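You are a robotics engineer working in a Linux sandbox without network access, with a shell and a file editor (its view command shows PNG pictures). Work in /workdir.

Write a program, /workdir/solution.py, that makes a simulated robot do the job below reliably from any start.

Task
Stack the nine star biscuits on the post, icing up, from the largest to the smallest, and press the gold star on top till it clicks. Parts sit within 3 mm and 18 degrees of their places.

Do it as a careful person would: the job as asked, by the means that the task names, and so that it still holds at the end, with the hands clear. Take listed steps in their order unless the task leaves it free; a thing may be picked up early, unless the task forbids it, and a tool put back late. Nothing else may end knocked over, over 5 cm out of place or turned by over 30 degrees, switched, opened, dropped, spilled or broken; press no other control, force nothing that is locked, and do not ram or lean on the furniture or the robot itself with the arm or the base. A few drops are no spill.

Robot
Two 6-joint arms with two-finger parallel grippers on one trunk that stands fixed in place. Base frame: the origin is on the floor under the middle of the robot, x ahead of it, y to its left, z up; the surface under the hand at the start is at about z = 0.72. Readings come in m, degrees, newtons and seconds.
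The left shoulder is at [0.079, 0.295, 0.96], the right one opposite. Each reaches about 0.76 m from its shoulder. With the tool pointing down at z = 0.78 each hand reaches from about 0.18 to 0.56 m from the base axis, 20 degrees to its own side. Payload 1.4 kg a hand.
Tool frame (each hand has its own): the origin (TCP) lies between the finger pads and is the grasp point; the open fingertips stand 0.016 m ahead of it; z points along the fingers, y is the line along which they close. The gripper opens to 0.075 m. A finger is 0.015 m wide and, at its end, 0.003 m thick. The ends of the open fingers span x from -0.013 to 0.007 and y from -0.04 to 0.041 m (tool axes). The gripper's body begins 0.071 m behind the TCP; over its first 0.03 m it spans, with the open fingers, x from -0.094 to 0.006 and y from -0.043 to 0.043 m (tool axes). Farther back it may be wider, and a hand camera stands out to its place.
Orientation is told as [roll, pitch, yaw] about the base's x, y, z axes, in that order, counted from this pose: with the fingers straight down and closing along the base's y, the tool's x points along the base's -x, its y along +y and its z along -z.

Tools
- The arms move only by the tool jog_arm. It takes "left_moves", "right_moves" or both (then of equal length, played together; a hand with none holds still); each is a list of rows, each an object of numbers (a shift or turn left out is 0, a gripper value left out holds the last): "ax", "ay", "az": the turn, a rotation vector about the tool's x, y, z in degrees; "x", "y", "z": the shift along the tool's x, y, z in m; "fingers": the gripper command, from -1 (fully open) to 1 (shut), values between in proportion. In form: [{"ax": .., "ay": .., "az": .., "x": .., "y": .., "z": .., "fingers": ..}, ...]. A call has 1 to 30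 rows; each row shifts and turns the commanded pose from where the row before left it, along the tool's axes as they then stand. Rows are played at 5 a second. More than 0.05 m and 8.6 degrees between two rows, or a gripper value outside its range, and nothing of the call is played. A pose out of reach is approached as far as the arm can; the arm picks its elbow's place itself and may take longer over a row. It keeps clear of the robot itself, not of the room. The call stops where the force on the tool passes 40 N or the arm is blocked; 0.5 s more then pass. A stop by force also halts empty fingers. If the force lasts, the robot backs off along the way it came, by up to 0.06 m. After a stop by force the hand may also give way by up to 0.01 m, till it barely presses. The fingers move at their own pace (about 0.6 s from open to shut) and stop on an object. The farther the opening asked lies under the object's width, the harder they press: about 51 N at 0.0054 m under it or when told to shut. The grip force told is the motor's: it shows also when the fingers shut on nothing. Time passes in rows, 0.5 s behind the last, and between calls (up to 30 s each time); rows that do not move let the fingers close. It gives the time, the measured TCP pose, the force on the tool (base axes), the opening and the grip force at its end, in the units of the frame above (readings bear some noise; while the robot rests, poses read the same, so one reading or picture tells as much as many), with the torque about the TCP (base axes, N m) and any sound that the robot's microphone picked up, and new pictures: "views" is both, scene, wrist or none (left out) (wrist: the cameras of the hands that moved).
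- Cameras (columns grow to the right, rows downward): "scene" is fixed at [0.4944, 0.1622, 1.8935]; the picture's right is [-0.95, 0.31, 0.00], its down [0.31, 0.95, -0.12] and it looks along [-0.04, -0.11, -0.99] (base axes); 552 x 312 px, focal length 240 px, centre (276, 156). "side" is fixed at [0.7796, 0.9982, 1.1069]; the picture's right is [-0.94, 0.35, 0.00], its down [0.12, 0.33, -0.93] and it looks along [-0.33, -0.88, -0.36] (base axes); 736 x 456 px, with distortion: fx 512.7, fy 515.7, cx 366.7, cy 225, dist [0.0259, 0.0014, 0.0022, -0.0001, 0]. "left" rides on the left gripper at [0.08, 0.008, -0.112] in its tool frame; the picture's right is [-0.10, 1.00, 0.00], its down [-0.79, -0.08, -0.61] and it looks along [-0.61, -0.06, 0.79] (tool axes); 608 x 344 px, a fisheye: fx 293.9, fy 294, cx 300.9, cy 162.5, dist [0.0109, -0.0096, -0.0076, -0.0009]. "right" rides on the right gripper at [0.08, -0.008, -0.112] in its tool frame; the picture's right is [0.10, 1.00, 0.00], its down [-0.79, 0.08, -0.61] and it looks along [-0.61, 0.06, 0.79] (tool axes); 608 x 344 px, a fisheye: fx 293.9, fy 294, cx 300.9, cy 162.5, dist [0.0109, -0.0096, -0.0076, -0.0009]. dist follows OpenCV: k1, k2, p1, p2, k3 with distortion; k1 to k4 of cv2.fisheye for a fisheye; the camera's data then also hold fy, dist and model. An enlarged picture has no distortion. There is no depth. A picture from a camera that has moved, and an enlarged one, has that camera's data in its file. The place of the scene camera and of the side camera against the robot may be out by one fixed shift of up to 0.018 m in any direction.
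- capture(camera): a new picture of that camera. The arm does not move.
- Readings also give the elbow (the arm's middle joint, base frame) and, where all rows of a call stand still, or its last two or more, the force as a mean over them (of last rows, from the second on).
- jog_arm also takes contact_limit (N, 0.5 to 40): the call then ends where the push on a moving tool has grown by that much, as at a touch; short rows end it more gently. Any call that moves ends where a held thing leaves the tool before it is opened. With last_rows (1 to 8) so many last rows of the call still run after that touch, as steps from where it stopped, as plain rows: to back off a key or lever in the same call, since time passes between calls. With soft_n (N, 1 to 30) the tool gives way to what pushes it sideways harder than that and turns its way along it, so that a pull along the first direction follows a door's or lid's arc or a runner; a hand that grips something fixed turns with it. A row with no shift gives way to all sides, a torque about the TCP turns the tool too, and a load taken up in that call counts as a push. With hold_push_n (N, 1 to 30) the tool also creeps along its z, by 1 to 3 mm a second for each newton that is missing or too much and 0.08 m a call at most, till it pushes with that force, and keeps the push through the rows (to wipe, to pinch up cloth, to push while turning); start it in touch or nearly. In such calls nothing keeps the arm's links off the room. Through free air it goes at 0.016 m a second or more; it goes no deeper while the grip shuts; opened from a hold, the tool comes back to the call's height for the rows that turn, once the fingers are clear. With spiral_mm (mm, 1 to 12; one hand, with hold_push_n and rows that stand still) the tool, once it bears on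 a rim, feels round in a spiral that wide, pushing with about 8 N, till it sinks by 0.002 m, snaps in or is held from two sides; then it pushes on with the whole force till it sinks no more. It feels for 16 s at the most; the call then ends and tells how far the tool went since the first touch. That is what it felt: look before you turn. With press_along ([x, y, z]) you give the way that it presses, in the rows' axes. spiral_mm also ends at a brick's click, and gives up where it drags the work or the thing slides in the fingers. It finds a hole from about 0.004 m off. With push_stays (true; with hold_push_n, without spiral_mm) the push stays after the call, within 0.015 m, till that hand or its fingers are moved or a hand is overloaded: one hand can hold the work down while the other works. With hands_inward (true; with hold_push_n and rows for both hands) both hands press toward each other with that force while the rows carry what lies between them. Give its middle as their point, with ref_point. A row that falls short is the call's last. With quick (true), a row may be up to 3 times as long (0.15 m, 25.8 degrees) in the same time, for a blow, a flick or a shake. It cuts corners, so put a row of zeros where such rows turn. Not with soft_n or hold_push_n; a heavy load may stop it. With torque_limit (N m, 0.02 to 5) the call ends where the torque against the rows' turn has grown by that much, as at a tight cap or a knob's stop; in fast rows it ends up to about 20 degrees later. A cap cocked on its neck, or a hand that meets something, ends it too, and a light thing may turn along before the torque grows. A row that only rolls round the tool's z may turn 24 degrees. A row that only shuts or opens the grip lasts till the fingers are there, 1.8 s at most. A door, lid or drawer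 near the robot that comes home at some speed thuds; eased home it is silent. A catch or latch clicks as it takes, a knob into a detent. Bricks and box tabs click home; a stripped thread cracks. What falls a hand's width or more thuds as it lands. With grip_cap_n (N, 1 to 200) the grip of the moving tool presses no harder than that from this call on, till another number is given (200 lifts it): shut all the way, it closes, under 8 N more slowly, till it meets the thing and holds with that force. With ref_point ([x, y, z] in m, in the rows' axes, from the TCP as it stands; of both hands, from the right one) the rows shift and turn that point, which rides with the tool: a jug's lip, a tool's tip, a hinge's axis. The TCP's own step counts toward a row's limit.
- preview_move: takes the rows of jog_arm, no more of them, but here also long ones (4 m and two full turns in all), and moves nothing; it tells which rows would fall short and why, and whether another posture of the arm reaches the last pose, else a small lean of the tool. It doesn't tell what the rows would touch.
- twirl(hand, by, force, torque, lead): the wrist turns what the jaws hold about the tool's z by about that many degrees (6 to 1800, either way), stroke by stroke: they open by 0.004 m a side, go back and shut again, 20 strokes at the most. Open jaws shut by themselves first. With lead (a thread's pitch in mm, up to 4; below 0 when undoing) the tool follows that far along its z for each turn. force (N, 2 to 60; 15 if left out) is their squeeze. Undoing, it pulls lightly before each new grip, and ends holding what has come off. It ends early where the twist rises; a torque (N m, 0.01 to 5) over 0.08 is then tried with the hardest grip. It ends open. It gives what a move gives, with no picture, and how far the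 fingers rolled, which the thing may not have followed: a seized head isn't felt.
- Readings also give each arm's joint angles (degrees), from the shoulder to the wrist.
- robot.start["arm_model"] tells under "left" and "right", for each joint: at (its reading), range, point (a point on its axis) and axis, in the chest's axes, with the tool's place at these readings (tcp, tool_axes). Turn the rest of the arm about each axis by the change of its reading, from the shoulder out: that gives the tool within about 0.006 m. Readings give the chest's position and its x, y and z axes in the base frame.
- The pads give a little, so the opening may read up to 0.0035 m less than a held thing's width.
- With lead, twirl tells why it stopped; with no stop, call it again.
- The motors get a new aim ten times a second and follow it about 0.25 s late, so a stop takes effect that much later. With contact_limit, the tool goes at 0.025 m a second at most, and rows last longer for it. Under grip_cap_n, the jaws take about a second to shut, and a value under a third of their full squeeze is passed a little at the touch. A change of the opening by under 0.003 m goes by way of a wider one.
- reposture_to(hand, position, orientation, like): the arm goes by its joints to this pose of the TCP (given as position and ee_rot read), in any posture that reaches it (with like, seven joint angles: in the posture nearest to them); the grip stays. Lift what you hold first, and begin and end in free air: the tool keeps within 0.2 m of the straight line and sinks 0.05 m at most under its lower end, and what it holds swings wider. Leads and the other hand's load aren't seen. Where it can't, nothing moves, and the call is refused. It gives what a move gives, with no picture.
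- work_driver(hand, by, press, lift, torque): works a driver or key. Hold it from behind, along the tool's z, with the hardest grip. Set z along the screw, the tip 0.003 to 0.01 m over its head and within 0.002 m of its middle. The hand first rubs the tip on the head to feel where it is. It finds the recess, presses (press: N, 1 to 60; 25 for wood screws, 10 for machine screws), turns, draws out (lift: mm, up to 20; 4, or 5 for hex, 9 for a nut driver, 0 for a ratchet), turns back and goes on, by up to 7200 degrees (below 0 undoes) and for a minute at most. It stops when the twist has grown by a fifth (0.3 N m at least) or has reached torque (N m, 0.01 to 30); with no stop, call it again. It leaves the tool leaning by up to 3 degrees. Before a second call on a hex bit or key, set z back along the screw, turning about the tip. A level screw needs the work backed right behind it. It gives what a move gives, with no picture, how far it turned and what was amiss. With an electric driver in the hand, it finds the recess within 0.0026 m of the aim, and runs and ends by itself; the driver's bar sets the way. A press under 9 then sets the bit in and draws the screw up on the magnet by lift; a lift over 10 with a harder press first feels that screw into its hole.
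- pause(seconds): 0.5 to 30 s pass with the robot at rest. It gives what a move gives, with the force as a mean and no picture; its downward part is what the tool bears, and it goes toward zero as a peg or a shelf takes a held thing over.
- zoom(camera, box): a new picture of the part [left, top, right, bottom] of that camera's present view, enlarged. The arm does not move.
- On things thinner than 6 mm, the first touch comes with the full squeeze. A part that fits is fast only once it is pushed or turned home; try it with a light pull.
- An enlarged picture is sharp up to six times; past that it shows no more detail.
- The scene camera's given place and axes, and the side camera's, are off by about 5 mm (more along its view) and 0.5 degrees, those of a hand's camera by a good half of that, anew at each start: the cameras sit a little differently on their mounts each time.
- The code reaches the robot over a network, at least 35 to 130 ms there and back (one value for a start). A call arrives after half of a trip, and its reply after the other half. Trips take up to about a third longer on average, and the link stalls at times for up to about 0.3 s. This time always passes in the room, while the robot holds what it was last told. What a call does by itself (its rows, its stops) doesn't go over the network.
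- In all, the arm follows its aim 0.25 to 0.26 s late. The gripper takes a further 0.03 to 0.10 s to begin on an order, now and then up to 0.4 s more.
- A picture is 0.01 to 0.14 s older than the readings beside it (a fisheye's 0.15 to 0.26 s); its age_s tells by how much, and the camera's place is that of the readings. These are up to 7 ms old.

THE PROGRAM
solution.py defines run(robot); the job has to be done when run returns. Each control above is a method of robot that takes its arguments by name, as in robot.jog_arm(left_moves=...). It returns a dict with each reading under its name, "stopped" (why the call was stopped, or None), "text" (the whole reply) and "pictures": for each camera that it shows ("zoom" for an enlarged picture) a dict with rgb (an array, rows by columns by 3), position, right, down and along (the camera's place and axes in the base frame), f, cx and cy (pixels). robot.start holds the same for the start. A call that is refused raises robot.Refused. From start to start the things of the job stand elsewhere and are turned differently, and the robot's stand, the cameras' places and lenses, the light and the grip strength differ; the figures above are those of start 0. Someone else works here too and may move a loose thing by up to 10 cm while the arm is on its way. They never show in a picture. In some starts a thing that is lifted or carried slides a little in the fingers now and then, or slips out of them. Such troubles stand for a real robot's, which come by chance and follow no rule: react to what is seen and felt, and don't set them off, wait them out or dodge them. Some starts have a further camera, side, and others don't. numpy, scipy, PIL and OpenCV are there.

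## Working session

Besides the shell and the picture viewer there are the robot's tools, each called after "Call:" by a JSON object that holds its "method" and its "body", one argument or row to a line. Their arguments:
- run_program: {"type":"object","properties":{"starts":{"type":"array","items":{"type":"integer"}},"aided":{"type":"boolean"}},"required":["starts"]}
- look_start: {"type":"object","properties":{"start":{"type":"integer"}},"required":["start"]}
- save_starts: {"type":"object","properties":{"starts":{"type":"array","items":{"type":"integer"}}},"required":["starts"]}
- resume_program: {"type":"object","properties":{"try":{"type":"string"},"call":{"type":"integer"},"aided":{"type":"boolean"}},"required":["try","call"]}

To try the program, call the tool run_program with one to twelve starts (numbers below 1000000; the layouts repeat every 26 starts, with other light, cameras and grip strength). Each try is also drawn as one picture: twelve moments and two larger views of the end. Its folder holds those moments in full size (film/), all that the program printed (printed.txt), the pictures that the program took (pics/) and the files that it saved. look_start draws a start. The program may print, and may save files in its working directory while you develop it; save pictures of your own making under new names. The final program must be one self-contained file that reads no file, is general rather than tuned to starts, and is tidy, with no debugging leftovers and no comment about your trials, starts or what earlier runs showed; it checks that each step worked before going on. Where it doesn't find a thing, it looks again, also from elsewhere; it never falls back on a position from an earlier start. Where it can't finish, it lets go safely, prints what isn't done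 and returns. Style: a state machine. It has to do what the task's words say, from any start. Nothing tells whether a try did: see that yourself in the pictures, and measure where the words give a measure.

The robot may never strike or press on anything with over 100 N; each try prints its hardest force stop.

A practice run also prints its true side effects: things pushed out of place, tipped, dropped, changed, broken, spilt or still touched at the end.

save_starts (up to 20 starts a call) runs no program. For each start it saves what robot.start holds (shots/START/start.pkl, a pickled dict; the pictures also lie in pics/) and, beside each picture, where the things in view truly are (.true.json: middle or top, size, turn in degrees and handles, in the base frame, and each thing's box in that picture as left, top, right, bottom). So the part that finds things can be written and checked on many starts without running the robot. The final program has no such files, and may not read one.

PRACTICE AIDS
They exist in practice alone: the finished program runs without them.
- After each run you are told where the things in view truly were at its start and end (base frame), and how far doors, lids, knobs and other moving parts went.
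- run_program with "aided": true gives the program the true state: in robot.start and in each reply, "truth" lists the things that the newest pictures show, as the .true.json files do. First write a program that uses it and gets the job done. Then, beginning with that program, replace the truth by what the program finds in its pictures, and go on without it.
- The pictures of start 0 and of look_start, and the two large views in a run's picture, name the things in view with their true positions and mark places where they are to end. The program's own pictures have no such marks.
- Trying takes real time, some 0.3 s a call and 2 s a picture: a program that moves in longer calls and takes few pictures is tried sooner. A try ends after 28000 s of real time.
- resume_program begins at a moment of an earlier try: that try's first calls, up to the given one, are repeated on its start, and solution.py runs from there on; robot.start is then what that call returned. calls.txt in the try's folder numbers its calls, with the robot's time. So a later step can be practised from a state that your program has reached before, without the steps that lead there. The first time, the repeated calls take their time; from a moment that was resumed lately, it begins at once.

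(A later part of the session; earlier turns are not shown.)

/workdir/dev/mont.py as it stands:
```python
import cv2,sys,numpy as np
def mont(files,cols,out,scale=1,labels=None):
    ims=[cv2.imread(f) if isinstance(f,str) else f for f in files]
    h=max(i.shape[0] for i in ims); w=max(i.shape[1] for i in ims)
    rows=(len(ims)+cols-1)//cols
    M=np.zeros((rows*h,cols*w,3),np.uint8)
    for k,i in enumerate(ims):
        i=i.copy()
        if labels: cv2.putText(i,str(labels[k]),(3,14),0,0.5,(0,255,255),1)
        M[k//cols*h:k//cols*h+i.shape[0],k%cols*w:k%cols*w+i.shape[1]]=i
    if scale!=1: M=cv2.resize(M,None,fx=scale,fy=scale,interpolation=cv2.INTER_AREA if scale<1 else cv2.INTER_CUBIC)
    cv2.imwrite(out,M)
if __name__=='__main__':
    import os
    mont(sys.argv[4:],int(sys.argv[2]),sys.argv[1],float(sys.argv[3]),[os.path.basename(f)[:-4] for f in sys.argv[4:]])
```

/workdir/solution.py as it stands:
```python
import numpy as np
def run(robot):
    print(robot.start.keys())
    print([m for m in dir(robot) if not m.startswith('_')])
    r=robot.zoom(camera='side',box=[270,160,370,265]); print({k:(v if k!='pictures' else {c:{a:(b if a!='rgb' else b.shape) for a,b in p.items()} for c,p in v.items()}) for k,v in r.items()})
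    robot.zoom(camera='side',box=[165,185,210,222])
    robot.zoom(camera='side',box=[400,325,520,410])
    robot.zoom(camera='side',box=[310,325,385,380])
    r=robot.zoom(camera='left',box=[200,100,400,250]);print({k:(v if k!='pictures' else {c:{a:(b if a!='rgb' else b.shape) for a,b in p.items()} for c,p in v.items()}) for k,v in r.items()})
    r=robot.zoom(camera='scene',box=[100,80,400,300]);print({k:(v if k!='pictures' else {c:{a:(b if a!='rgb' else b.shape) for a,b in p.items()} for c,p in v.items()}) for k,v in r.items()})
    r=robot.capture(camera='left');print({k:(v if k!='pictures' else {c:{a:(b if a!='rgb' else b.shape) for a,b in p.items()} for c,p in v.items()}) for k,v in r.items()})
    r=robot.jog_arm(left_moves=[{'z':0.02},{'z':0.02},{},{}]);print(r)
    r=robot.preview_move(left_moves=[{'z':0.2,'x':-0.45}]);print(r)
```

View /workdir/dev/m.png

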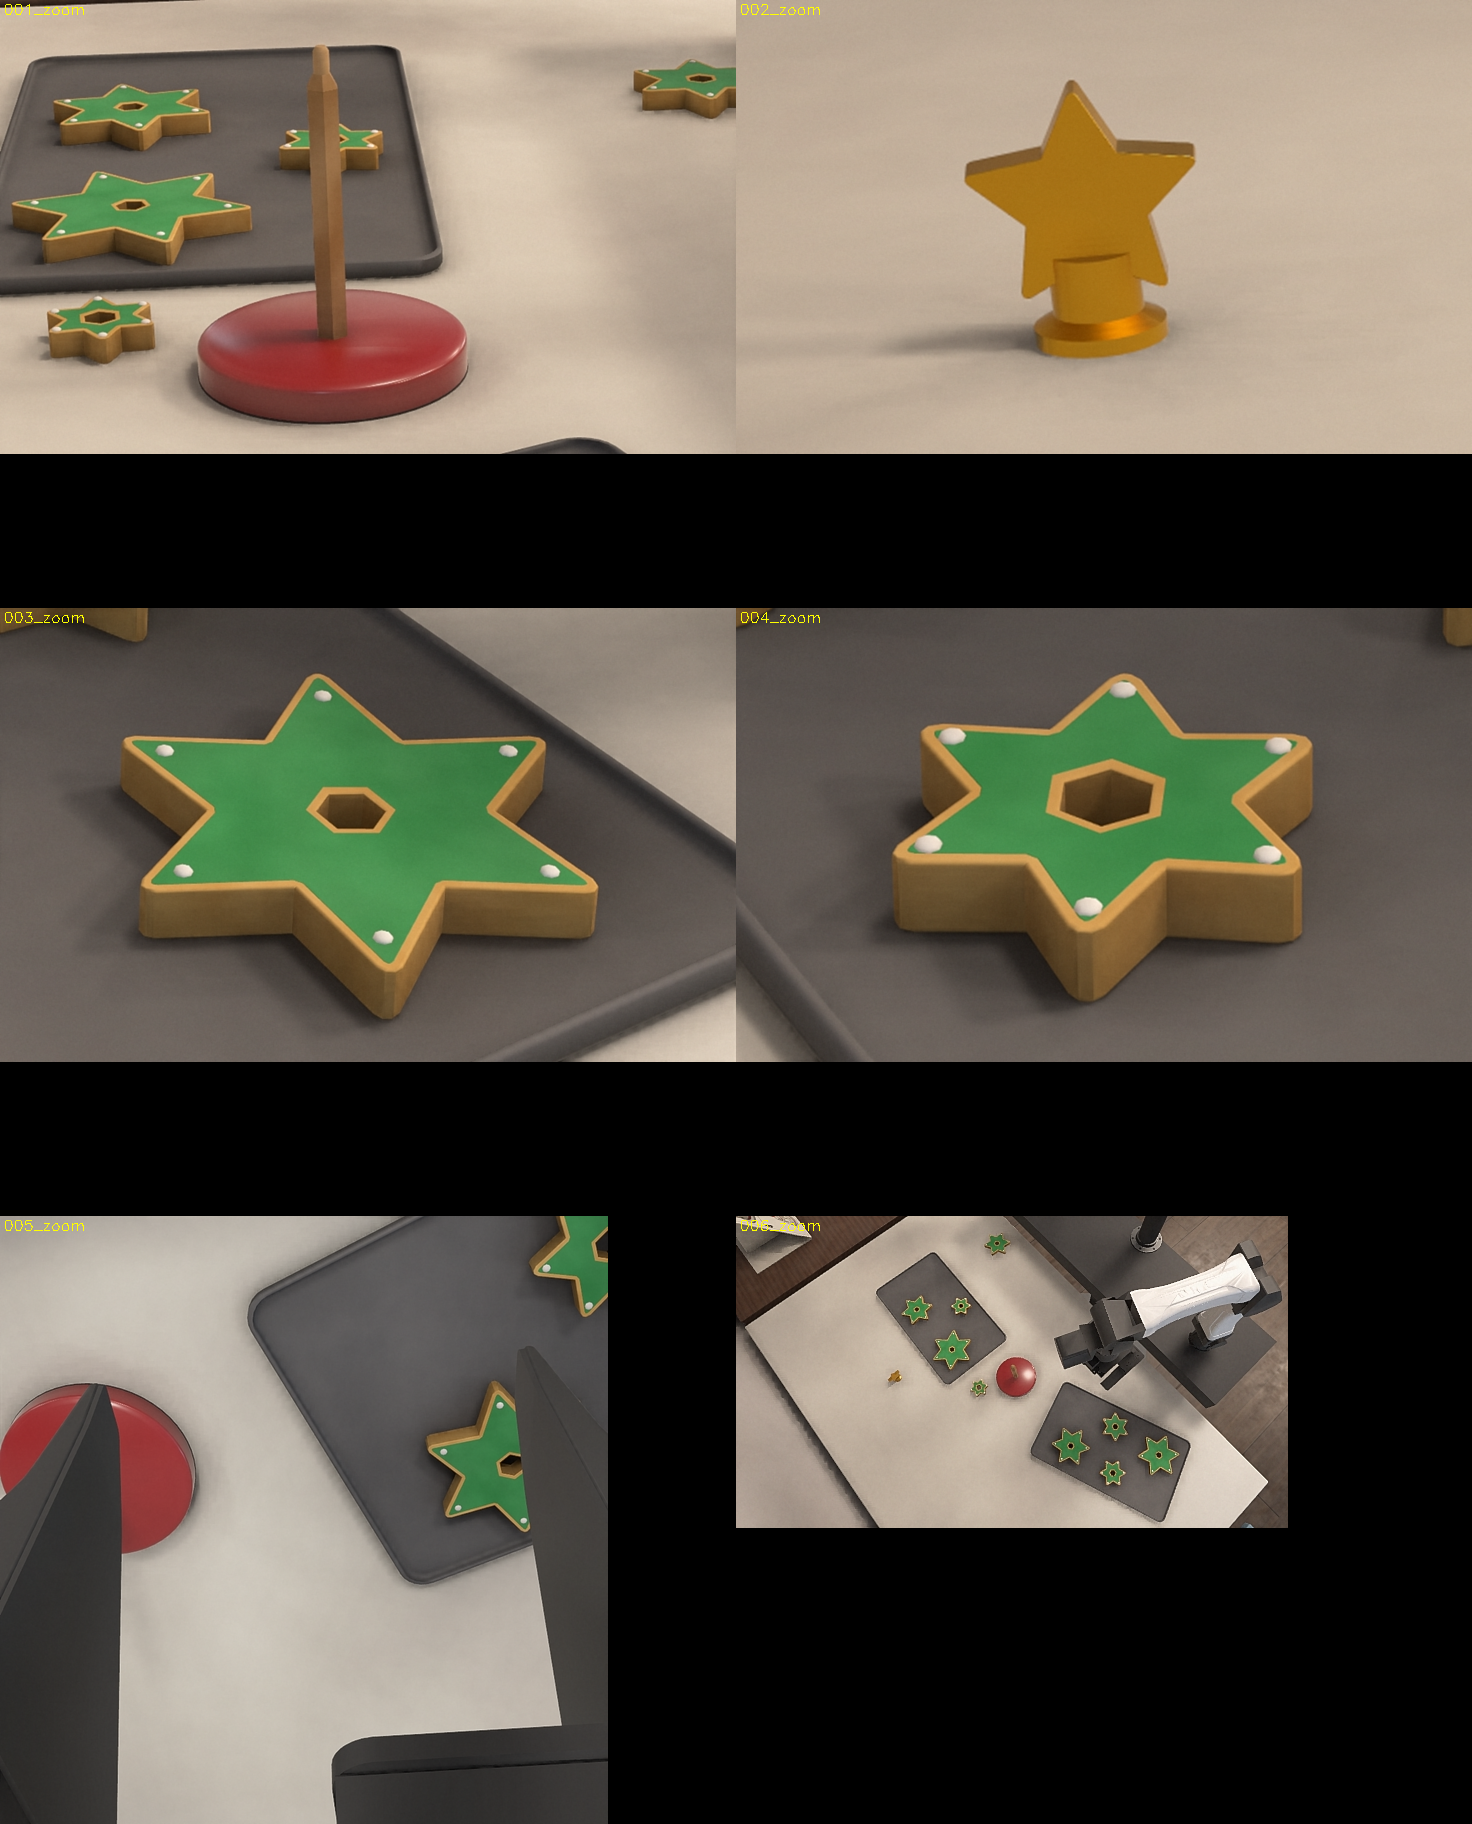

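```bash
cd /workdir/dev; cat > kin.py <<'E'
import numpy as np
from scipy.spatial.transform import Rotation as Rot
R0=np.diag([-1.,1.,-1.])
def rz(a): return Rot.from_euler('z',a,degrees=True).as_matrix()
def ry(a): return Rot.from_euler('y',a,degrees=True).as_matrix()
def rx(a): return Rot.from_euler('x',a,degrees=True).as_matrix()
def tool(az,th,roll=0): return rz(az)@ry(-th)@R0@rz(roll)
def from_rpy(r): return Rot.from_euler('xyz',r,degrees=True).as_matrix()@R0
class Chain:
    def __init__(s,start,side):
        m=start['arm_model'][side]; k=[i for i,a in enumerate(m['axis']) if np.any(a)]
        s.k=k
        c=np.array(start['chest position'])
        s.at=np.array(m['at'])[k]; s.rng=np.array(m['range'])[k]
        s.pt=np.array(m['point'])[k]+c; s.ax=np.array(m['axis'])[k]; s.ax/=np.linalg.norm(s.ax,axis=1)[:,None]
        s.tcp=np.array(m['tcp'])+c; s.R=Rot.from_matrix(np.array(m['tool_axes']).T).as_matrix()
    def fk(s,q,full=False):
        R=np.eye(3);t=np.zeros(3);P=[];A=[]
        Rs=Rot.from_rotvec(s.ax*np.radians(q-s.at)[:,None]).as_matrix()
        for i in range(6):
            P.append(R@s.pt[i]+t);A.append(R@s.ax[i])
            t=t+R@(s.pt[i]-Rs[i]@s.pt[i]);R=R@Rs[i]
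        p=R@s.tcp+t
        return (p,R@s.R,np.array(P),np.array(A)) if full else (p,R@s.R)
    def ik(s,p,R,q=None,margin=0,it=60):
        q=(s.at if q is None else q).copy()
        for _ in range(it):
            pc,Rc,P,A=s.fk(q,True)
            e=np.r_[p-pc,0.2*Rot.from_matrix(R@Rc.T).as_rotvec()]
            if np.abs(e).max()<1e-5: break
            J=np.vstack([np.cross(A,pc-P).T,0.2*A.T])
            dq=np.degrees(np.linalg.solve(J.T@J+1e-5*np.eye(6),J.T@e))
            dq*=min(1,20/np.abs(dq).max())
            q=np.clip(q+dq,s.rng[:,0]+margin,s.rng[:,1]-margin)
        return q,np.linalg.norm(e)
E
python3 -c "
from kin import *
import pickle
np.set_printoptions(precision=3,suppress=True)
d=pickle.load(open('../shots/0/start.pkl','rb'))
c=Chain(d,'left')
for th in [0,10,20,30,35,40,45,50,55,60,70]:
  for z in [0.724,0.88]:
    R=tool(0,th); ok=[]
    for r in np.arange(0.1,0.8,0.005):
        tip=np.array([0.06+r,0.3,z]); q,e=c.ik(tip-R[:,2]*0.016,R)
        if e<5e-4: ok.append((r,q))
    print(th,z,round(ok[0][0],3),round(ok[-1][0],3),ok[0][1],ok[-1][1])
"
cd ..; cat > dev/lib0.py <<'E'
class Hand:
    def __init__(s,robot,side):
        s.robot=robot;s.side=side;s.read(robot.start);s.cp=s.p.copy();s.cR=s.R.copy();s.ch=Chain(robot.start,side)
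    def read(s,r):
        s.r=r;s.p=np.array(r[s.side+'_position']);s.R=from_rpy(r[s.side+'_ee_rot']);s.q=np.array(r[s.side+'_joint angles'])[[0,1,3,4,5,6]]
    def rows(s,p,R,step=0.04,astep=7):
        d=p-s.cp;w=Rot.from_matrix(s.cR.T@R).as_rotvec()
        n=int(max(1,np.ceil(np.linalg.norm(d)/step),np.ceil(np.degrees(np.linalg.norm(w))/astep)))
        out=[];Rk=s.cR.copy();dR=Rot.from_rotvec(w/n).as_matrix()
        for i in range(n):
            v=Rk.T@d/n;a=np.degrees(w/n);out.append(dict(x=v[0],y=v[1],z=v[2],ax=a[0],ay=a[1],az=a[2]));Rk=Rk@dR
        s.cp=p.copy();s.cR=R.copy()
        return [{k:float(v) for k,v in r.items()} for r in out]
    def go(s,p,R,step=0.04,wait=2,fingers=None,**kw):
        rows=s.rows(np.array(p,float),R,step)+[{} for _ in range(wait)]
        if fingers is not None: rows[0]['fingers']=fingers
        for i in range(0,len(rows),30):
            r=s.robot.jog_arm(**{s.side+'_moves':rows[i:i+30]},**kw);s.read(r)
        print(s.side,'t',r['t'],'cmd',np.round(s.cp,4),'err mm',np.round((s.p-s.cp)*1000,1),'rot',np.round(np.degrees(Rot.from_matrix(s.R@s.cR.T).as_rotvec()),1),'F',r.get(s.side+'_mean force',r[s.side+'_wrist_force']),'q',s.q,'op',r[s.side+'_opening'],r[s.side+'_finger_force'],r['stopped'])
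        return r
def project(c,P):
    d=np.atleast_2d(P)-c['position'];v=np.c_[d@c['right'],d@c['down'],d@c['along']]
    if c.get('model')=='fisheye':
        r=np.hypot(v[:,0],v[:,1]);t=np.arctan2(r,v[:,2]);k=c['dist'];td=t*(1+k[0]*t**2+k[1]*t**4+k[2]*t**6+k[3]*t**8)
        xy=v[:,:2]*(td/np.maximum(r,1e-9))[:,None]
    else: xy=v[:,:2]/v[:,2:]
    return xy*c['f']+[c['cx'],c['cy']]
def zoom_at(robot,cam,P,half):
    c=robot.capture(camera=cam)['pictures'][cam];u=project(c,P)[0];h=half*c['f']/np.linalg.norm(P-c['position'])
    H,W=c['rgb'].shape[:2]
    b=[int(max(0,u[0]-h)),int(max(0,u[1]-h)),int(min(W,u[0]+h)),int(min(H,u[1]+h))]
    try: return robot.zoom(camera=cam,box=b)
    except robot.Refused as e: print('refused',e)
E
cat > dev/e1.py <<'E'
def run(robot):
    L=Hand(robot,'left');Rr=Hand(robot,'right')
    L.go([0.45,0.3,0.92],tool(0,0))
    zoom_at(robot,'side',L.p+[0,0,0.06],0.13)
    zoom_at(robot,'side',L.p,0.03)
    Rr.go([0.40,-0.05,0.95],tool(60,50))
    zoom_at(robot,'right',L.p+[0,0,0.04],0.12)
    zoom_at(robot,'right',L.p,0.03)
    L.go([0.45,0.3,0.92],tool(90,0))
    zoom_at(robot,'side',L.p+[0,0,0.06],0.13)
    zoom_at(robot,'side',L.p,0.05)
    L.go([0.45,0.3,0.92],tool(-40,40))
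    zoom_at(robot,'side',L.p+[0,0,0.06],0.15)
    Rr.go([0.30,-0.2,0.95],tool(40,20))
    L.go([0.44,0.05,0.89],tool(-33,40))
    zoom_at(robot,'left',np.array([0.47,0.03,0.85]),0.03)
    zoom_at(robot,'side',np.array([0.47,0.03,0.85]),0.03)
    zoom_at(robot,'scene',np.array([0.47,0.03,0.85]),0.1)
    zoom_at(robot,'right',np.array([0.47,0.03,0.85]),0.05)
    robot.zoom(camera='left',box=[200,-60,400,140])
E
cat dev/kin.py dev/lib0.py dev/e1.py > solution.py
```

```text
0 0.724 0.1 0.49 [ -0.041   9.888 165.719   4.401  90.005  -0.043] [-0.01  82.865 23.69  73.452 90.005 -0.012]
0 0.88 0.1 0.455 [ -0.041 -27.423 144.466  62.965  90.005  -0.043] [-0.01  61.303 31.093 87.611 90.005 -0.013]
10 0.724 0.105 0.535 [ -0.05    1.203 174.494  -5.69   89.995  -0.052] [-0.009 82.434 23.716 63.856 90.003 -0.012]
10 0.88 0.1 0.505 [ -0.053 -40.87  149.067  61.81   89.995  -0.055] [-0.01  68.599 15.736 85.67  90.003 -0.013]
20 0.724 0.15 0.58 [ -0.045   3.816 174.765 -18.574  89.989  -0.045] [-0.009 82.517 24.49  52.999 90.001 -0.011]
20 0.88 0.1 0.55 [ -0.075 -55.392 153.231  62.167  89.978  -0.074] [-0.01  65.547 22.859 71.6   90.001 -0.012]
30 0.724 0.195 0.625 [ -0.041  11.817 174.924 -36.734  89.983  -0.038] [-0.009 85.071 21.99  42.944 89.999 -0.01 ]
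30 0.88 0.1 0.6 [ -0.127 -71.118 156.723  64.402  89.94   -0.113] [-0.009 71.473 13.762 64.721 89.999 -0.011]
35 0.724 0.22 0.645 [ -0.038  17.783 174.083 -46.859  89.982  -0.034] [-0.009 84.777 24.59  35.639 89.999 -0.01 ]
35 0.88 0.1 0.62 [ -0.192 -79.433 158.133  66.306  89.894  -0.159] [-0.009 66.091 26.612 52.303 89.998 -0.01 ]
40 0.724 0.24 0.665 [ -0.037  24.571 173.938 -58.502  89.98   -0.031] [-0.009 86.007 24.484 29.515 89.998 -0.009]
40 0.88 0.1 0.645 [ -0.37  -88.    159.272  68.744  89.766  -0.286] [-0.009 69.232 22.817 47.957 89.998 -0.009]
45 0.724 0.255 0.685 [ -0.037  32.816 174.297 -72.106  89.977  -0.028] [-0.009 89.265 20.602 25.138 89.997 -0.008]
45 0.88 0.13 0.665 [ -0.187 -86.685 162.771  58.921  89.871  -0.134] [-0.009 68.    28.096 38.911 89.997 -0.009]
50 0.724 0.265 0.7 [ -0.038  43.207 174.868 -88.     89.974  -0.026] [-0.009 88.114 26.16  15.733 89.997 -0.008]
50 0.88 0.155 0.69 [ -0.138 -86.549 166.299  50.257  89.898  -0.091] [-0.009 74.035 19.211 36.76  89.997 -0.008]
55 0.724 0.31 0.715 [ -0.031  45.363 167.518 -87.874  89.978  -0.02 ] [-0.009 89.553 26.755  8.699 89.996 -0.007]
55 0.88 0.175 0.71 [ -0.118 -88.    169.899  43.12   89.906  -0.07 ] [-0.009 75.671 19.446 29.888 89.996 -0.007]
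60 0.724 0.36 0.73 [ -0.025  48.137 158.598 -86.728  89.981  -0.015] [-0.008 93.408 22.676  3.923 89.996 -0.006]
60 0.88 0.2 0.725 [ -0.093 -85.735 174.161  31.58   89.922  -0.048] [-0.009 73.341 27.97  18.695 89.996 -0.006]
70 0.724 0.45 0.75 [ -0.019  56.724 140.801 -87.518  89.985  -0.008] [-0.008 98.608 20.617 -9.219 89.995 -0.004]
70 0.88 0.315 0.76 [ -0.037 -18.151 175.    -46.872  89.969  -0.014] [-0.008 84.542 13.762 11.674 89.995 -0.004]
```

Call:
{"method": "run_program", "body": {
  "starts": [1]
}}

```text
start 1: the program crashed; ended at 21 s after 29 calls; force stops 0; side effects: none; picture: runs/005_start1/film.png
truly, at the start (base frame, m): iced star biscuit middle [0.557, -0.151, 0.73], turned -72.0 degrees; iced star biscuit middle [0.325, 0.44, 0.73], turned -9.0 degrees; iced star biscuit middle [0.482, 0.269, 0.73], turned -49.0 degrees; iced star biscuit middle [0.561, -0.319, 0.73], turned 8.0 degrees; iced star biscuit middle [0.239, -0.338, 0.726], turned 147.0 degrees; iced star biscuit middle [0.359, 0.312, 0.73], turned -45.0 degrees; iced star biscuit middle [0.446, 0.391, 0.73], turned -42.0 degrees; iced star biscuit middle [0.456, -0.241, 0.73], turned -69.0 degrees; iced star biscuit middle [0.567, -0.015, 0.726], turned 95.0 degrees; gold star finial middle [0.723, -0.191, 0.743], turned -172.0 degrees; baking sheet middle [0.406, 0.344, 0.724], turned -68.0 degrees; biscuit tree stand middle [0.47, 0.03, 0.79], turned -90.0 degrees; baking sheet middle [0.518, -0.265, 0.724], turned -91.0 degrees
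truly, at the end (base frame, m): iced star biscuit middle [0.557, -0.151, 0.73], turned -72.0 degrees; iced star biscuit middle [0.325, 0.44, 0.73], turned -9.0 degrees; iced star biscuit middle [0.482, 0.269, 0.73], turned -49.0 degrees; iced star biscuit middle [0.561, -0.319, 0.73], turned 8.0 degrees; iced star biscuit middle [0.239, -0.338, 0.726], turned 147.0 degrees; iced star biscuit middle [0.359, 0.312, 0.73], turned -45.0 degrees; iced star biscuit middle [0.446, 0.391, 0.73], turned -42.0 degrees; iced star biscuit middle [0.456, -0.241, 0.73], turned -69.0 degrees; iced star biscuit middle [0.567, -0.015, 0.726], turned 95.0 degrees; gold star finial middle [0.723, -0.191, 0.743], turned -172.0 degrees; biscuit tree stand middle [0.47, 0.03, 0.79], turned -90.0 degrees; baking sheet middle [0.518, -0.265, 0.724], turned -91.0 degrees; baking sheet middle [0.406, 0.344, 0.724], turned -68.0 degrees
left t 2.2 cmd [0.45 0.3  0.92] err mm [-0.5 -0.5  1.2] rot [ 0.2 -0.2  0. ] F [-1.67, 0.14, -0.5] q [ 0.1 37.5 68.  74.3 90.2  0.1] op 0.075 0.0 None
right t 5.9 cmd [ 0.4  -0.05  0.95] err mm [ 0.7 -2.4  1.1] rot [ 0.1 -0.1 -0.6] F [-0.3, -0.23, 0.03] q [ 29.2   4.3 118.   11.8  67.4 -20.5] op 0.075 0.0 None
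left t 9.9 cmd [0.45 0.3  0.92] err mm [-0.6 -0.4 -0.6] rot [-0.1  0.3 -0.3] F [1.13, 0.0, 0.36] q [-6.4 27.9 83.6 68.8 90.  83.3] op 0.075 0.1 None
left t 15.3 cmd [0.45 0.3  0.92] err mm [ 1.1  0.  -0.2] rot [-0.1 -0.1  0.3] F [0.72, -0.26, 0.13] q [ -8.    9.3 113.1  28.1  61.6 -40.1] op 0.075 0.1 None
right t 17.7 cmd [ 0.3  -0.2   0.95] err mm [1.9 2.5 0.6] rot [ 0.4 -0.   0.3] F [0.83, 0.44, 0.31] q [ 21.6 -10.4 120.5  50.6  83.3 -17.5] op 0.075 0.1 None
left t 20.1 cmd [0.44 0.05 0.89] err mm [-2.2 -0.3  1.2] rot [-0.1 -0.   0. ] F [-1.04, 0.64, -0.27] q [ 33.6  18.5 110.4  11.1  90.3   0.5] op 0.075 0.0 None
Traceback (most recent call last):
  File "solution.py", line 88, in run
    robot.zoom(camera='left',box=[200,-60,400,140])
    ~~~~~~~~~~^^^^^^^^^^^^^^^^^^^^^^^^^^^^^^^^^^^^^
Refused: -60 is not a number from 0 to 344
```

```bash
cd /workdir/runs/005_start1/pics; ls *zoom*.png; python3 ../../../dev/mont.py /workdir/dev/m.png 3 0.85 $(ls *zoom*.png | head -6);  python3 ../../../dev/mont.py /workdir/dev/m2.png 3 0.85 $(ls *zoom*.png | tail -n +7) $(ls *left.png | tail -1)
```

```text
003_zoom.png
005_zoom.png
009_zoom.png
011_zoom.png
014_zoom.png
016_zoom.png
020_zoom.png
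024_zoom.png
027_zoom.png
029_zoom.png
031_zoom.png
```

View /workdir/dev/m.png

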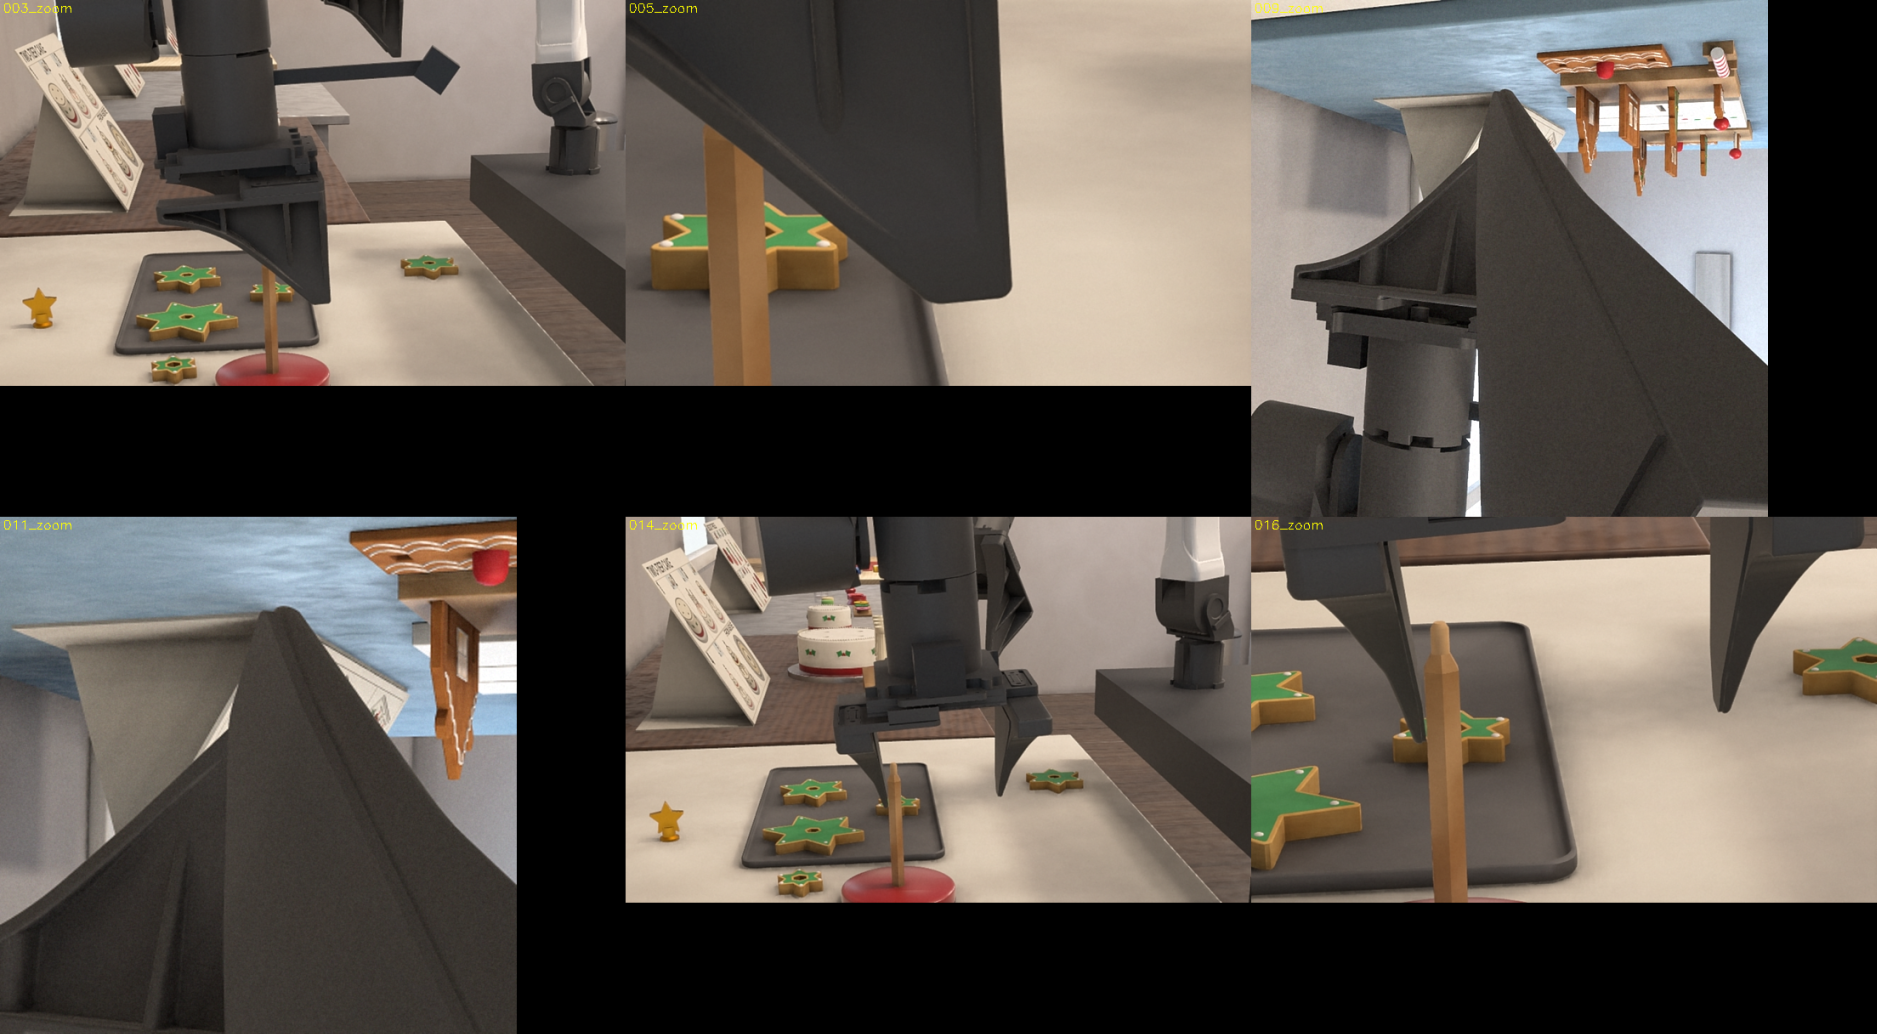

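View /workdir/dev/m2.png

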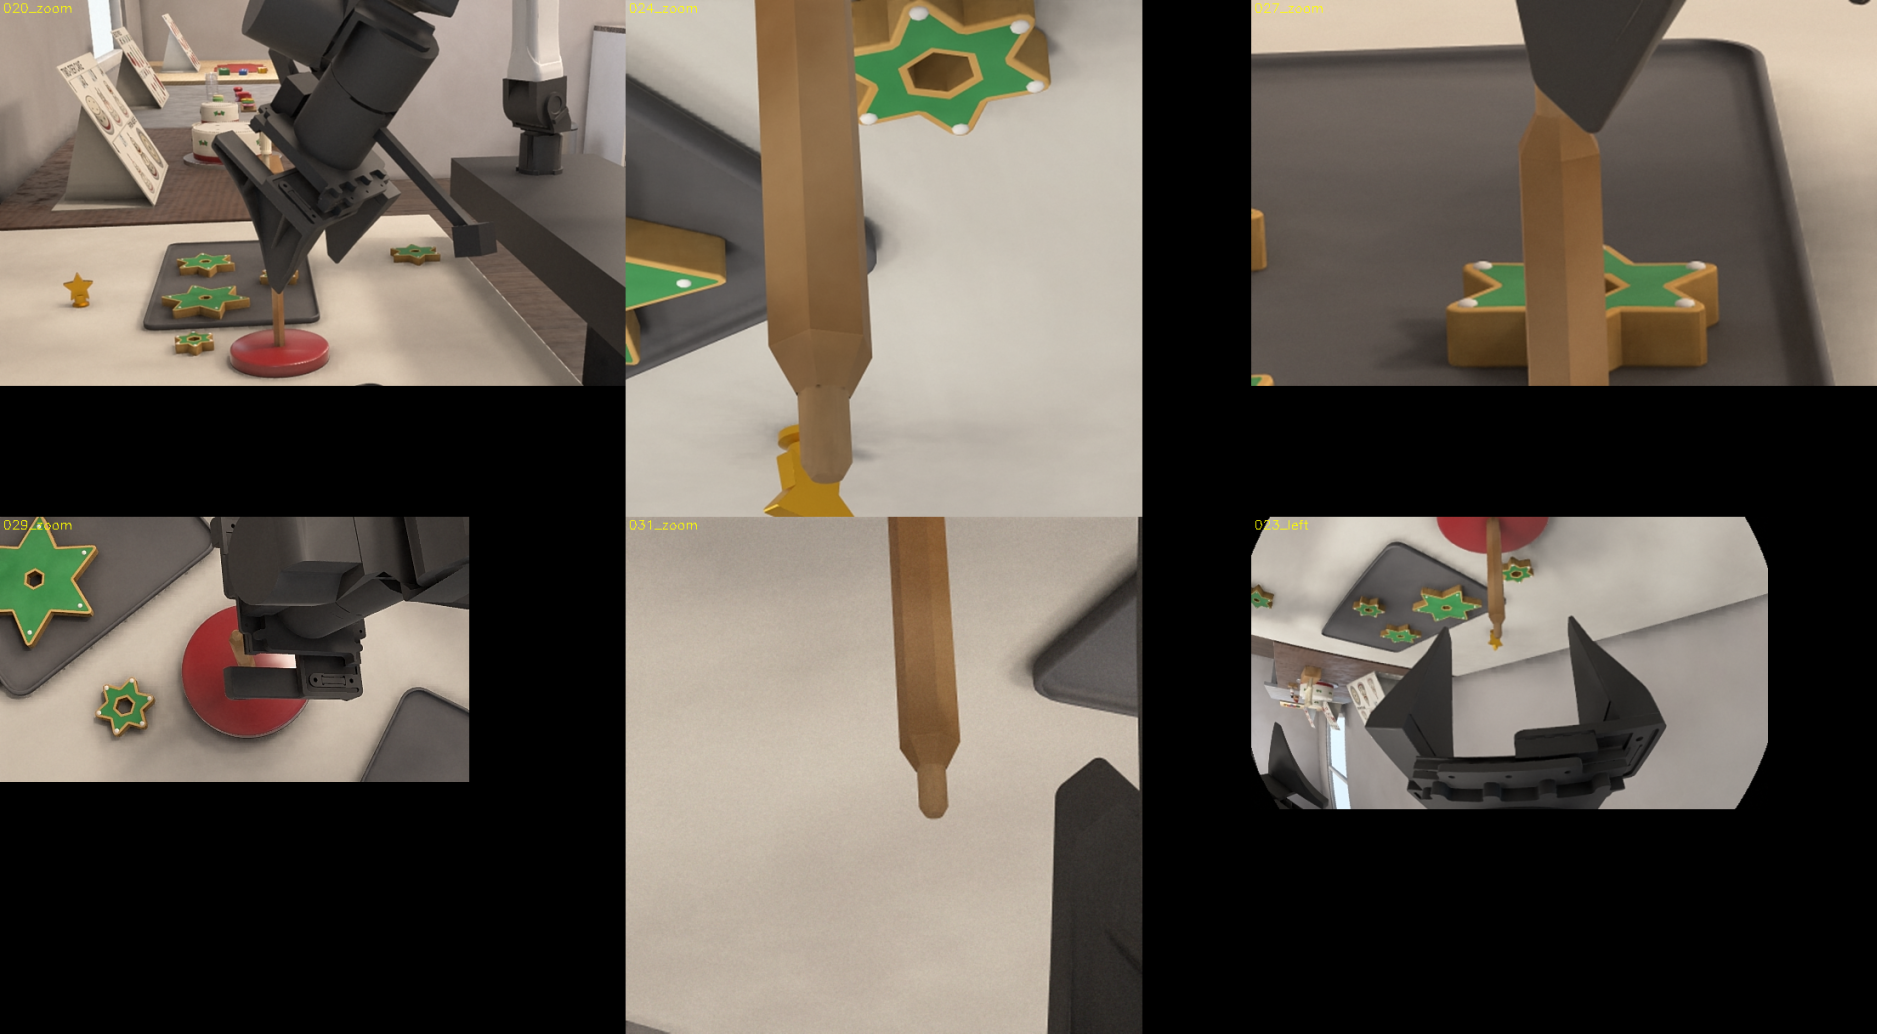

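```bash
cd /workdir; cat >> dev/lib0.py <<'E'
import pickle
LOG=[]
def keep(tag,r,**kw):
    for c,p in r['pictures'].items():
        LOG.append(dict(tag=tag,cam=c,pic=p,**kw))
def dump(robot):
    pickle.dump(dict(log=LOG,start=robot.start),open('log.pkl','wb'))
def hand_cam(robot,H):
    c0=robot.start['pictures'][H.side];p0=np.array(robot.start[H.side+'_position']);R0_=from_rpy(robot.start[H.side+'_ee_rot'])
    M=H.R@R0_.T;c=dict(c0)
    c['position']=H.p+M@(c0['position']-p0)
    for k in('right','down','along'): c[k]=M@c0[k]
    return c
def zoom_hand(robot,H,P,half,tag):
    c=hand_cam(robot,H);u=project(c,P)[0];h=max(50,half*c['f']/np.linalg.norm(P-c['position']))
    b=[int(max(0,u[0]-h)),int(max(0,u[1]-h)),int(min(608,u[0]+h)),int(min(344,u[1]+h))]
    r=robot.zoom(camera=H.side,box=b);keep(tag,r,side=H.side,p=H.p,R=H.R,q=H.q,box=b);return r
def truth(robot):
    T=robot.start['truth']
    B=sorted([t for t in T if 'iced' in t['name']],key=lambda t:-max(t['size'][:2]))
    return B,[t for t in T if 'finial' in t['name']][0],[t for t in T if 'stand' in t['name']][0]
E
cat > dev/e2.py <<'E'
def run(robot):
    L=Hand(robot,'left');Rr=Hand(robot,'right');B,F,S=truth(robot)
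    def base(H): return np.array([0.06,0.3 if H is L else -0.3,0])
    def azim(H,c): return np.degrees(np.arctan2(c[1]-base(H)[1],c[0]-0.06))
    L.go([0.25,0.35,0.95],tool(0,10))
    for k,b in enumerate(B):
        c=np.array(b['centre']);H=L if c[1]>0.1 else Rr
        az=azim(H,c);u=np.array([np.cos(np.radians(az)),np.sin(np.radians(az)),0])
        th=30 if np.linalg.norm((c-base(H))[:2])>0.3 else 0
        if k==8: az+=-20
        H.go(H.cp*[1,1,0]+[0,0,0.95],H.cR,wait=0)
        H.go(c*[1,1,0]+[0,0,0.95],tool(az,th),wait=0)
        H.go(c+[0,0,0.07]+0.01*u,tool(az,th),wait=3)
        zoom_hand(robot,H,c,max(b['size'])/2+0.015,f'b{k}')
        keep(f'b{k}w',robot.capture(camera=H.side),side=H.side,p=H.p,R=H.R,q=H.q)
    H=Rr
    H.go(H.cp*[1,1,0]+[0,0,0.95],H.cR,wait=0)
    c=np.array(F['centre'])
    H.go([0.62,-0.2,0.95],tool(10,40),wait=0)
    for az,th,z in[(10,45,0.8),(-15,50,0.81),(35,50,0.81)]:
        u=np.array([np.cos(np.radians(az)),np.sin(np.radians(az)),0])
        H.go(c*[1,1,0]+[0,0,z]-0.03*u,tool(az,th),wait=3)
        zoom_hand(robot,H,c,0.03,'fin')
    H.go([0.62,-0.2,0.95],tool(10,40),wait=0)
    H.go([0.3,-0.3,0.95],tool(10,10),wait=0)
    H=L;c=np.array(S['centre'])*[1,1,0]
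    H.go(H.cp*[1,1,0]+[0,0,0.95],H.cR,wait=0)
    for az,th,z,back in[(-30,20,0.9,0.02),(-30,40,0.88,0.03),(-30,40,0.88,0.1),(0,40,0.88,0.03),(-60,40,0.88,0.03),(-45,40,0.80,0.08),(-45,40,0.85,0.05)]:
        u=np.array([np.cos(np.radians(az)),np.sin(np.radians(az)),0])
        H.go(c+[0,0,z]-back*u,tool(az,th),wait=3)
        zoom_hand(robot,H,c+[0,0,0.79],0.1,'stand')
        zoom_hand(robot,H,c+[0,0,0.84],0.02,'tip')
    H.go([0.4,0.2,0.9],tool(-20,30),wait=3)
    for f in(-1,0,0.6,1):
        H.go(H.cp,H.cR,wait=5,fingers=f)
        r=robot.zoom(camera='left',box=[200,30,400,230]);keep('fing',r,op=H.r['left_opening'],p=H.p,R=H.R)
    tgt=H.p+[0.004,0.003,-0.005]
    for i in range(5): H.go(H.cp+(tgt-H.p),H.cR,wait=1);print('   off',np.round((H.p-tgt)*1000,1))
    for ax in range(3):
        for i in range(8):
            d=np.zeros(3);d[ax]=0.001*(1 if i<4 else -1);H.go(H.cp+d,H.cR,wait=1)
    dump(robot)
E
cat dev/kin.py dev/lib0.py dev/e2.py > solution.py
```

```text
(no output)
```

Call:
{"method": "run_program", "body": {
  "starts": [1],
  "aided": true
}}

```text
start 1: the program ran to its end; ended at 123 s after 116 calls; force stops 0; side effects: none; picture: runs/006_start1/film.png
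truly, at the start (base frame, m): iced star biscuit middle [0.557, -0.151, 0.73], turned -72.0 degrees; iced star biscuit middle [0.325, 0.44, 0.73], turned -9.0 degrees; iced star biscuit middle [0.482, 0.269, 0.73], turned -49.0 degrees; iced star biscuit middle [0.561, -0.319, 0.73], turned 8.0 degrees; iced star biscuit middle [0.239, -0.338, 0.726], turned 147.0 degrees; iced star biscuit middle [0.359, 0.312, 0.73], turned -45.0 degrees; iced star biscuit middle [0.446, 0.391, 0.73], turned -42.0 degrees; iced star biscuit middle [0.456, -0.241, 0.73], turned -69.0 degrees; iced star biscuit middle [0.567, -0.015, 0.726], turned 95.0 degrees; gold star finial middle [0.723, -0.191, 0.743], turned -172.0 degrees; baking sheet middle [0.406, 0.344, 0.724], turned -68.0 degrees; biscuit tree stand middle [0.47, 0.03, 0.79], turned -90.0 degrees; baking sheet middle [0.518, -0.265, 0.724], turned -91.0 degrees
truly, at the end (base frame, m): iced star biscuit middle [0.557, -0.151, 0.73], turned -72.0 degrees; iced star biscuit middle [0.325, 0.44, 0.73], turned -9.0 degrees; iced star biscuit middle [0.482, 0.269, 0.73], turned -49.0 degrees; iced star biscuit middle [0.561, -0.319, 0.73], turned 8.0 degrees; iced star biscuit middle [0.239, -0.338, 0.726], turned 147.0 degrees; iced star biscuit middle [0.359, 0.312, 0.73], turned -45.0 degrees; iced star biscuit middle [0.446, 0.391, 0.73], turned -42.0 degrees; iced star biscuit middle [0.456, -0.241, 0.73], turned -69.0 degrees; iced star biscuit middle [0.567, -0.015, 0.726], turned 95.0 degrees; gold star finial middle [0.723, -0.191, 0.743], turned -172.0 degrees; baking sheet middle [0.406, 0.344, 0.724], turned -68.0 degrees; biscuit tree stand middle [0.47, 0.03, 0.79], turned -90.0 degrees; baking sheet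 middle [0.518, -0.265, 0.724], turned -91.0 degrees
   0.1  0.2] F [0.4, -1.4, -0.1] q [ 15.1   5.1 121.9  23.2  87.5  -4.1] op 0.0 41.6 None
left t 109.0 cmd [0.4029 0.2046 0.8939] err mm [ 0.5 -1.1  0.4] rot [-0.1 -0.1  0.1] F [0.6, -0.7, -0.6] q [ 15.    4.9 121.9  23.2  87.5  -4.1] op 0.0 41.2 None
left t 110.0 cmd [0.4029 0.2056 0.8939] err mm [ 0.6 -1.3  0.3] rot [-0.1 -0.1  0.1] F [1.1, 0.2, -0.1] q [ 14.9   4.9 121.9  23.2  87.4  -4.2] op 0.0 42.1 None
left t 111.0 cmd [0.4029 0.2066 0.8939] err mm [ 0.8 -0.9  0.2] rot [-0.1 -0.1  0.2] F [0.0, -1.1, 0.1] q [ 14.7   4.9 121.9  23.2  87.3  -4.4] op 0.0 41.7 None
left t 112.0 cmd [0.4029 0.2056 0.8939] err mm [ 0.5 -0.1  0. ] rot [-0.1  0.   0.1] F [-0.3, -0.3, 0.3] q [ 14.7   4.9 122.   23.2  87.3  -4.4] op 0.0 41.5 None
left t 113.0 cmd [0.4029 0.2046 0.8939] err mm [0.6 0.1 0. ] rot [-0.1  0.   0.1] F [0.8, 0.1, 0.0] q [ 14.8   4.9 122.   23.2  87.4  -4.3] op 0.0 41.9 None
left t 114.0 cmd [0.4029 0.2036 0.8939] err mm [0.1 0.3 0. ] rot [-0.1  0.   0. ] F [0.9, 0.4, 0.3] q [ 15.    4.9 122.   23.2  87.4  -4.3] op 0.0 41.3 None
left t 115.0 cmd [0.4029 0.2026 0.8939] err mm [ 0.   0.8 -0.1] rot [-0.2  0.1 -0. ] F [0.1, -0.4, -0.4] q [ 15.    4.9 122.   23.2  87.4  -4.2] op 0.0 41.9 None
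left t 116.0 cmd [0.4029 0.2026 0.8949] err mm [-0.4  0.9 -1.1] rot [-0.1  0.2  0. ] F [0.2, 0.7, -0.4] q [ 15.    4.9 122.   23.3  87.4  -4.2] op 0.0 41.3 None
left t 117.0 cmd [0.4029 0.2026 0.8959] err mm [-0.7  0.9 -2.1] rot [-0.1  0.2  0. ] F [1.0, 0.5, 0.0] q [ 15.    4.8 122.   23.5  87.4  -4.2] op 0.0 41.3 None
left t 118.0 cmd [0.4029 0.2026 0.8969] err mm [-1.2  1.  -3.1] rot [-0.   0.4  0. ] F [0.1, 0.3, -0.5] q [ 15.    4.8 121.9  23.7  87.4  -4.2] op 0.0 41.1 None
left t 119.0 cmd [0.4029 0.2026 0.8979] err mm [-1.6  1.2 -3.2] rot [-0.   0.4  0. ] F [0.2, 0.3, -0.1] q [ 15.    4.7 121.8  23.9  87.4  -4.2] op 0.0 41.2 None
left t 120.0 cmd [0.4029 0.2026 0.8969] err mm [-1.6  1.3 -2.2] rot [-0.   0.4  0.1] F [-0.8, 0.1, 0.1] q [ 15.    4.7 121.8  23.9  87.4  -4.2] op 0.0 41.5 None
left t 121.0 cmd [0.4029 0.2026 0.8959] err mm [-1.6  1.2 -1.2] rot [-0.1  0.3  0.1] F [-0.3, -0.1, -0.3] q [ 15.    4.7 121.8  23.9  87.4  -4.2] op 0.0 41.4 None
left t 122.0 cmd [0.4029 0.2026 0.8949] err mm [-0.5  0.8  0.2] rot [-0.1  0.2  0. ] F [1.0, 0.1, 0.5] q [ 15.1   4.8 121.8  23.6  87.4  -4.2] op 0.0 41.6 None
left t 123.0 cmd [0.4029 0.2026 0.8939] err mm [-0.5  0.8  1.2] rot [-0.1  0.2  0. ] F [-0.7, 0.3, 1.0] q [ 15.1   4.8 121.8  23.6  87.4  -4.2] op 0.0 41.3 None
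```

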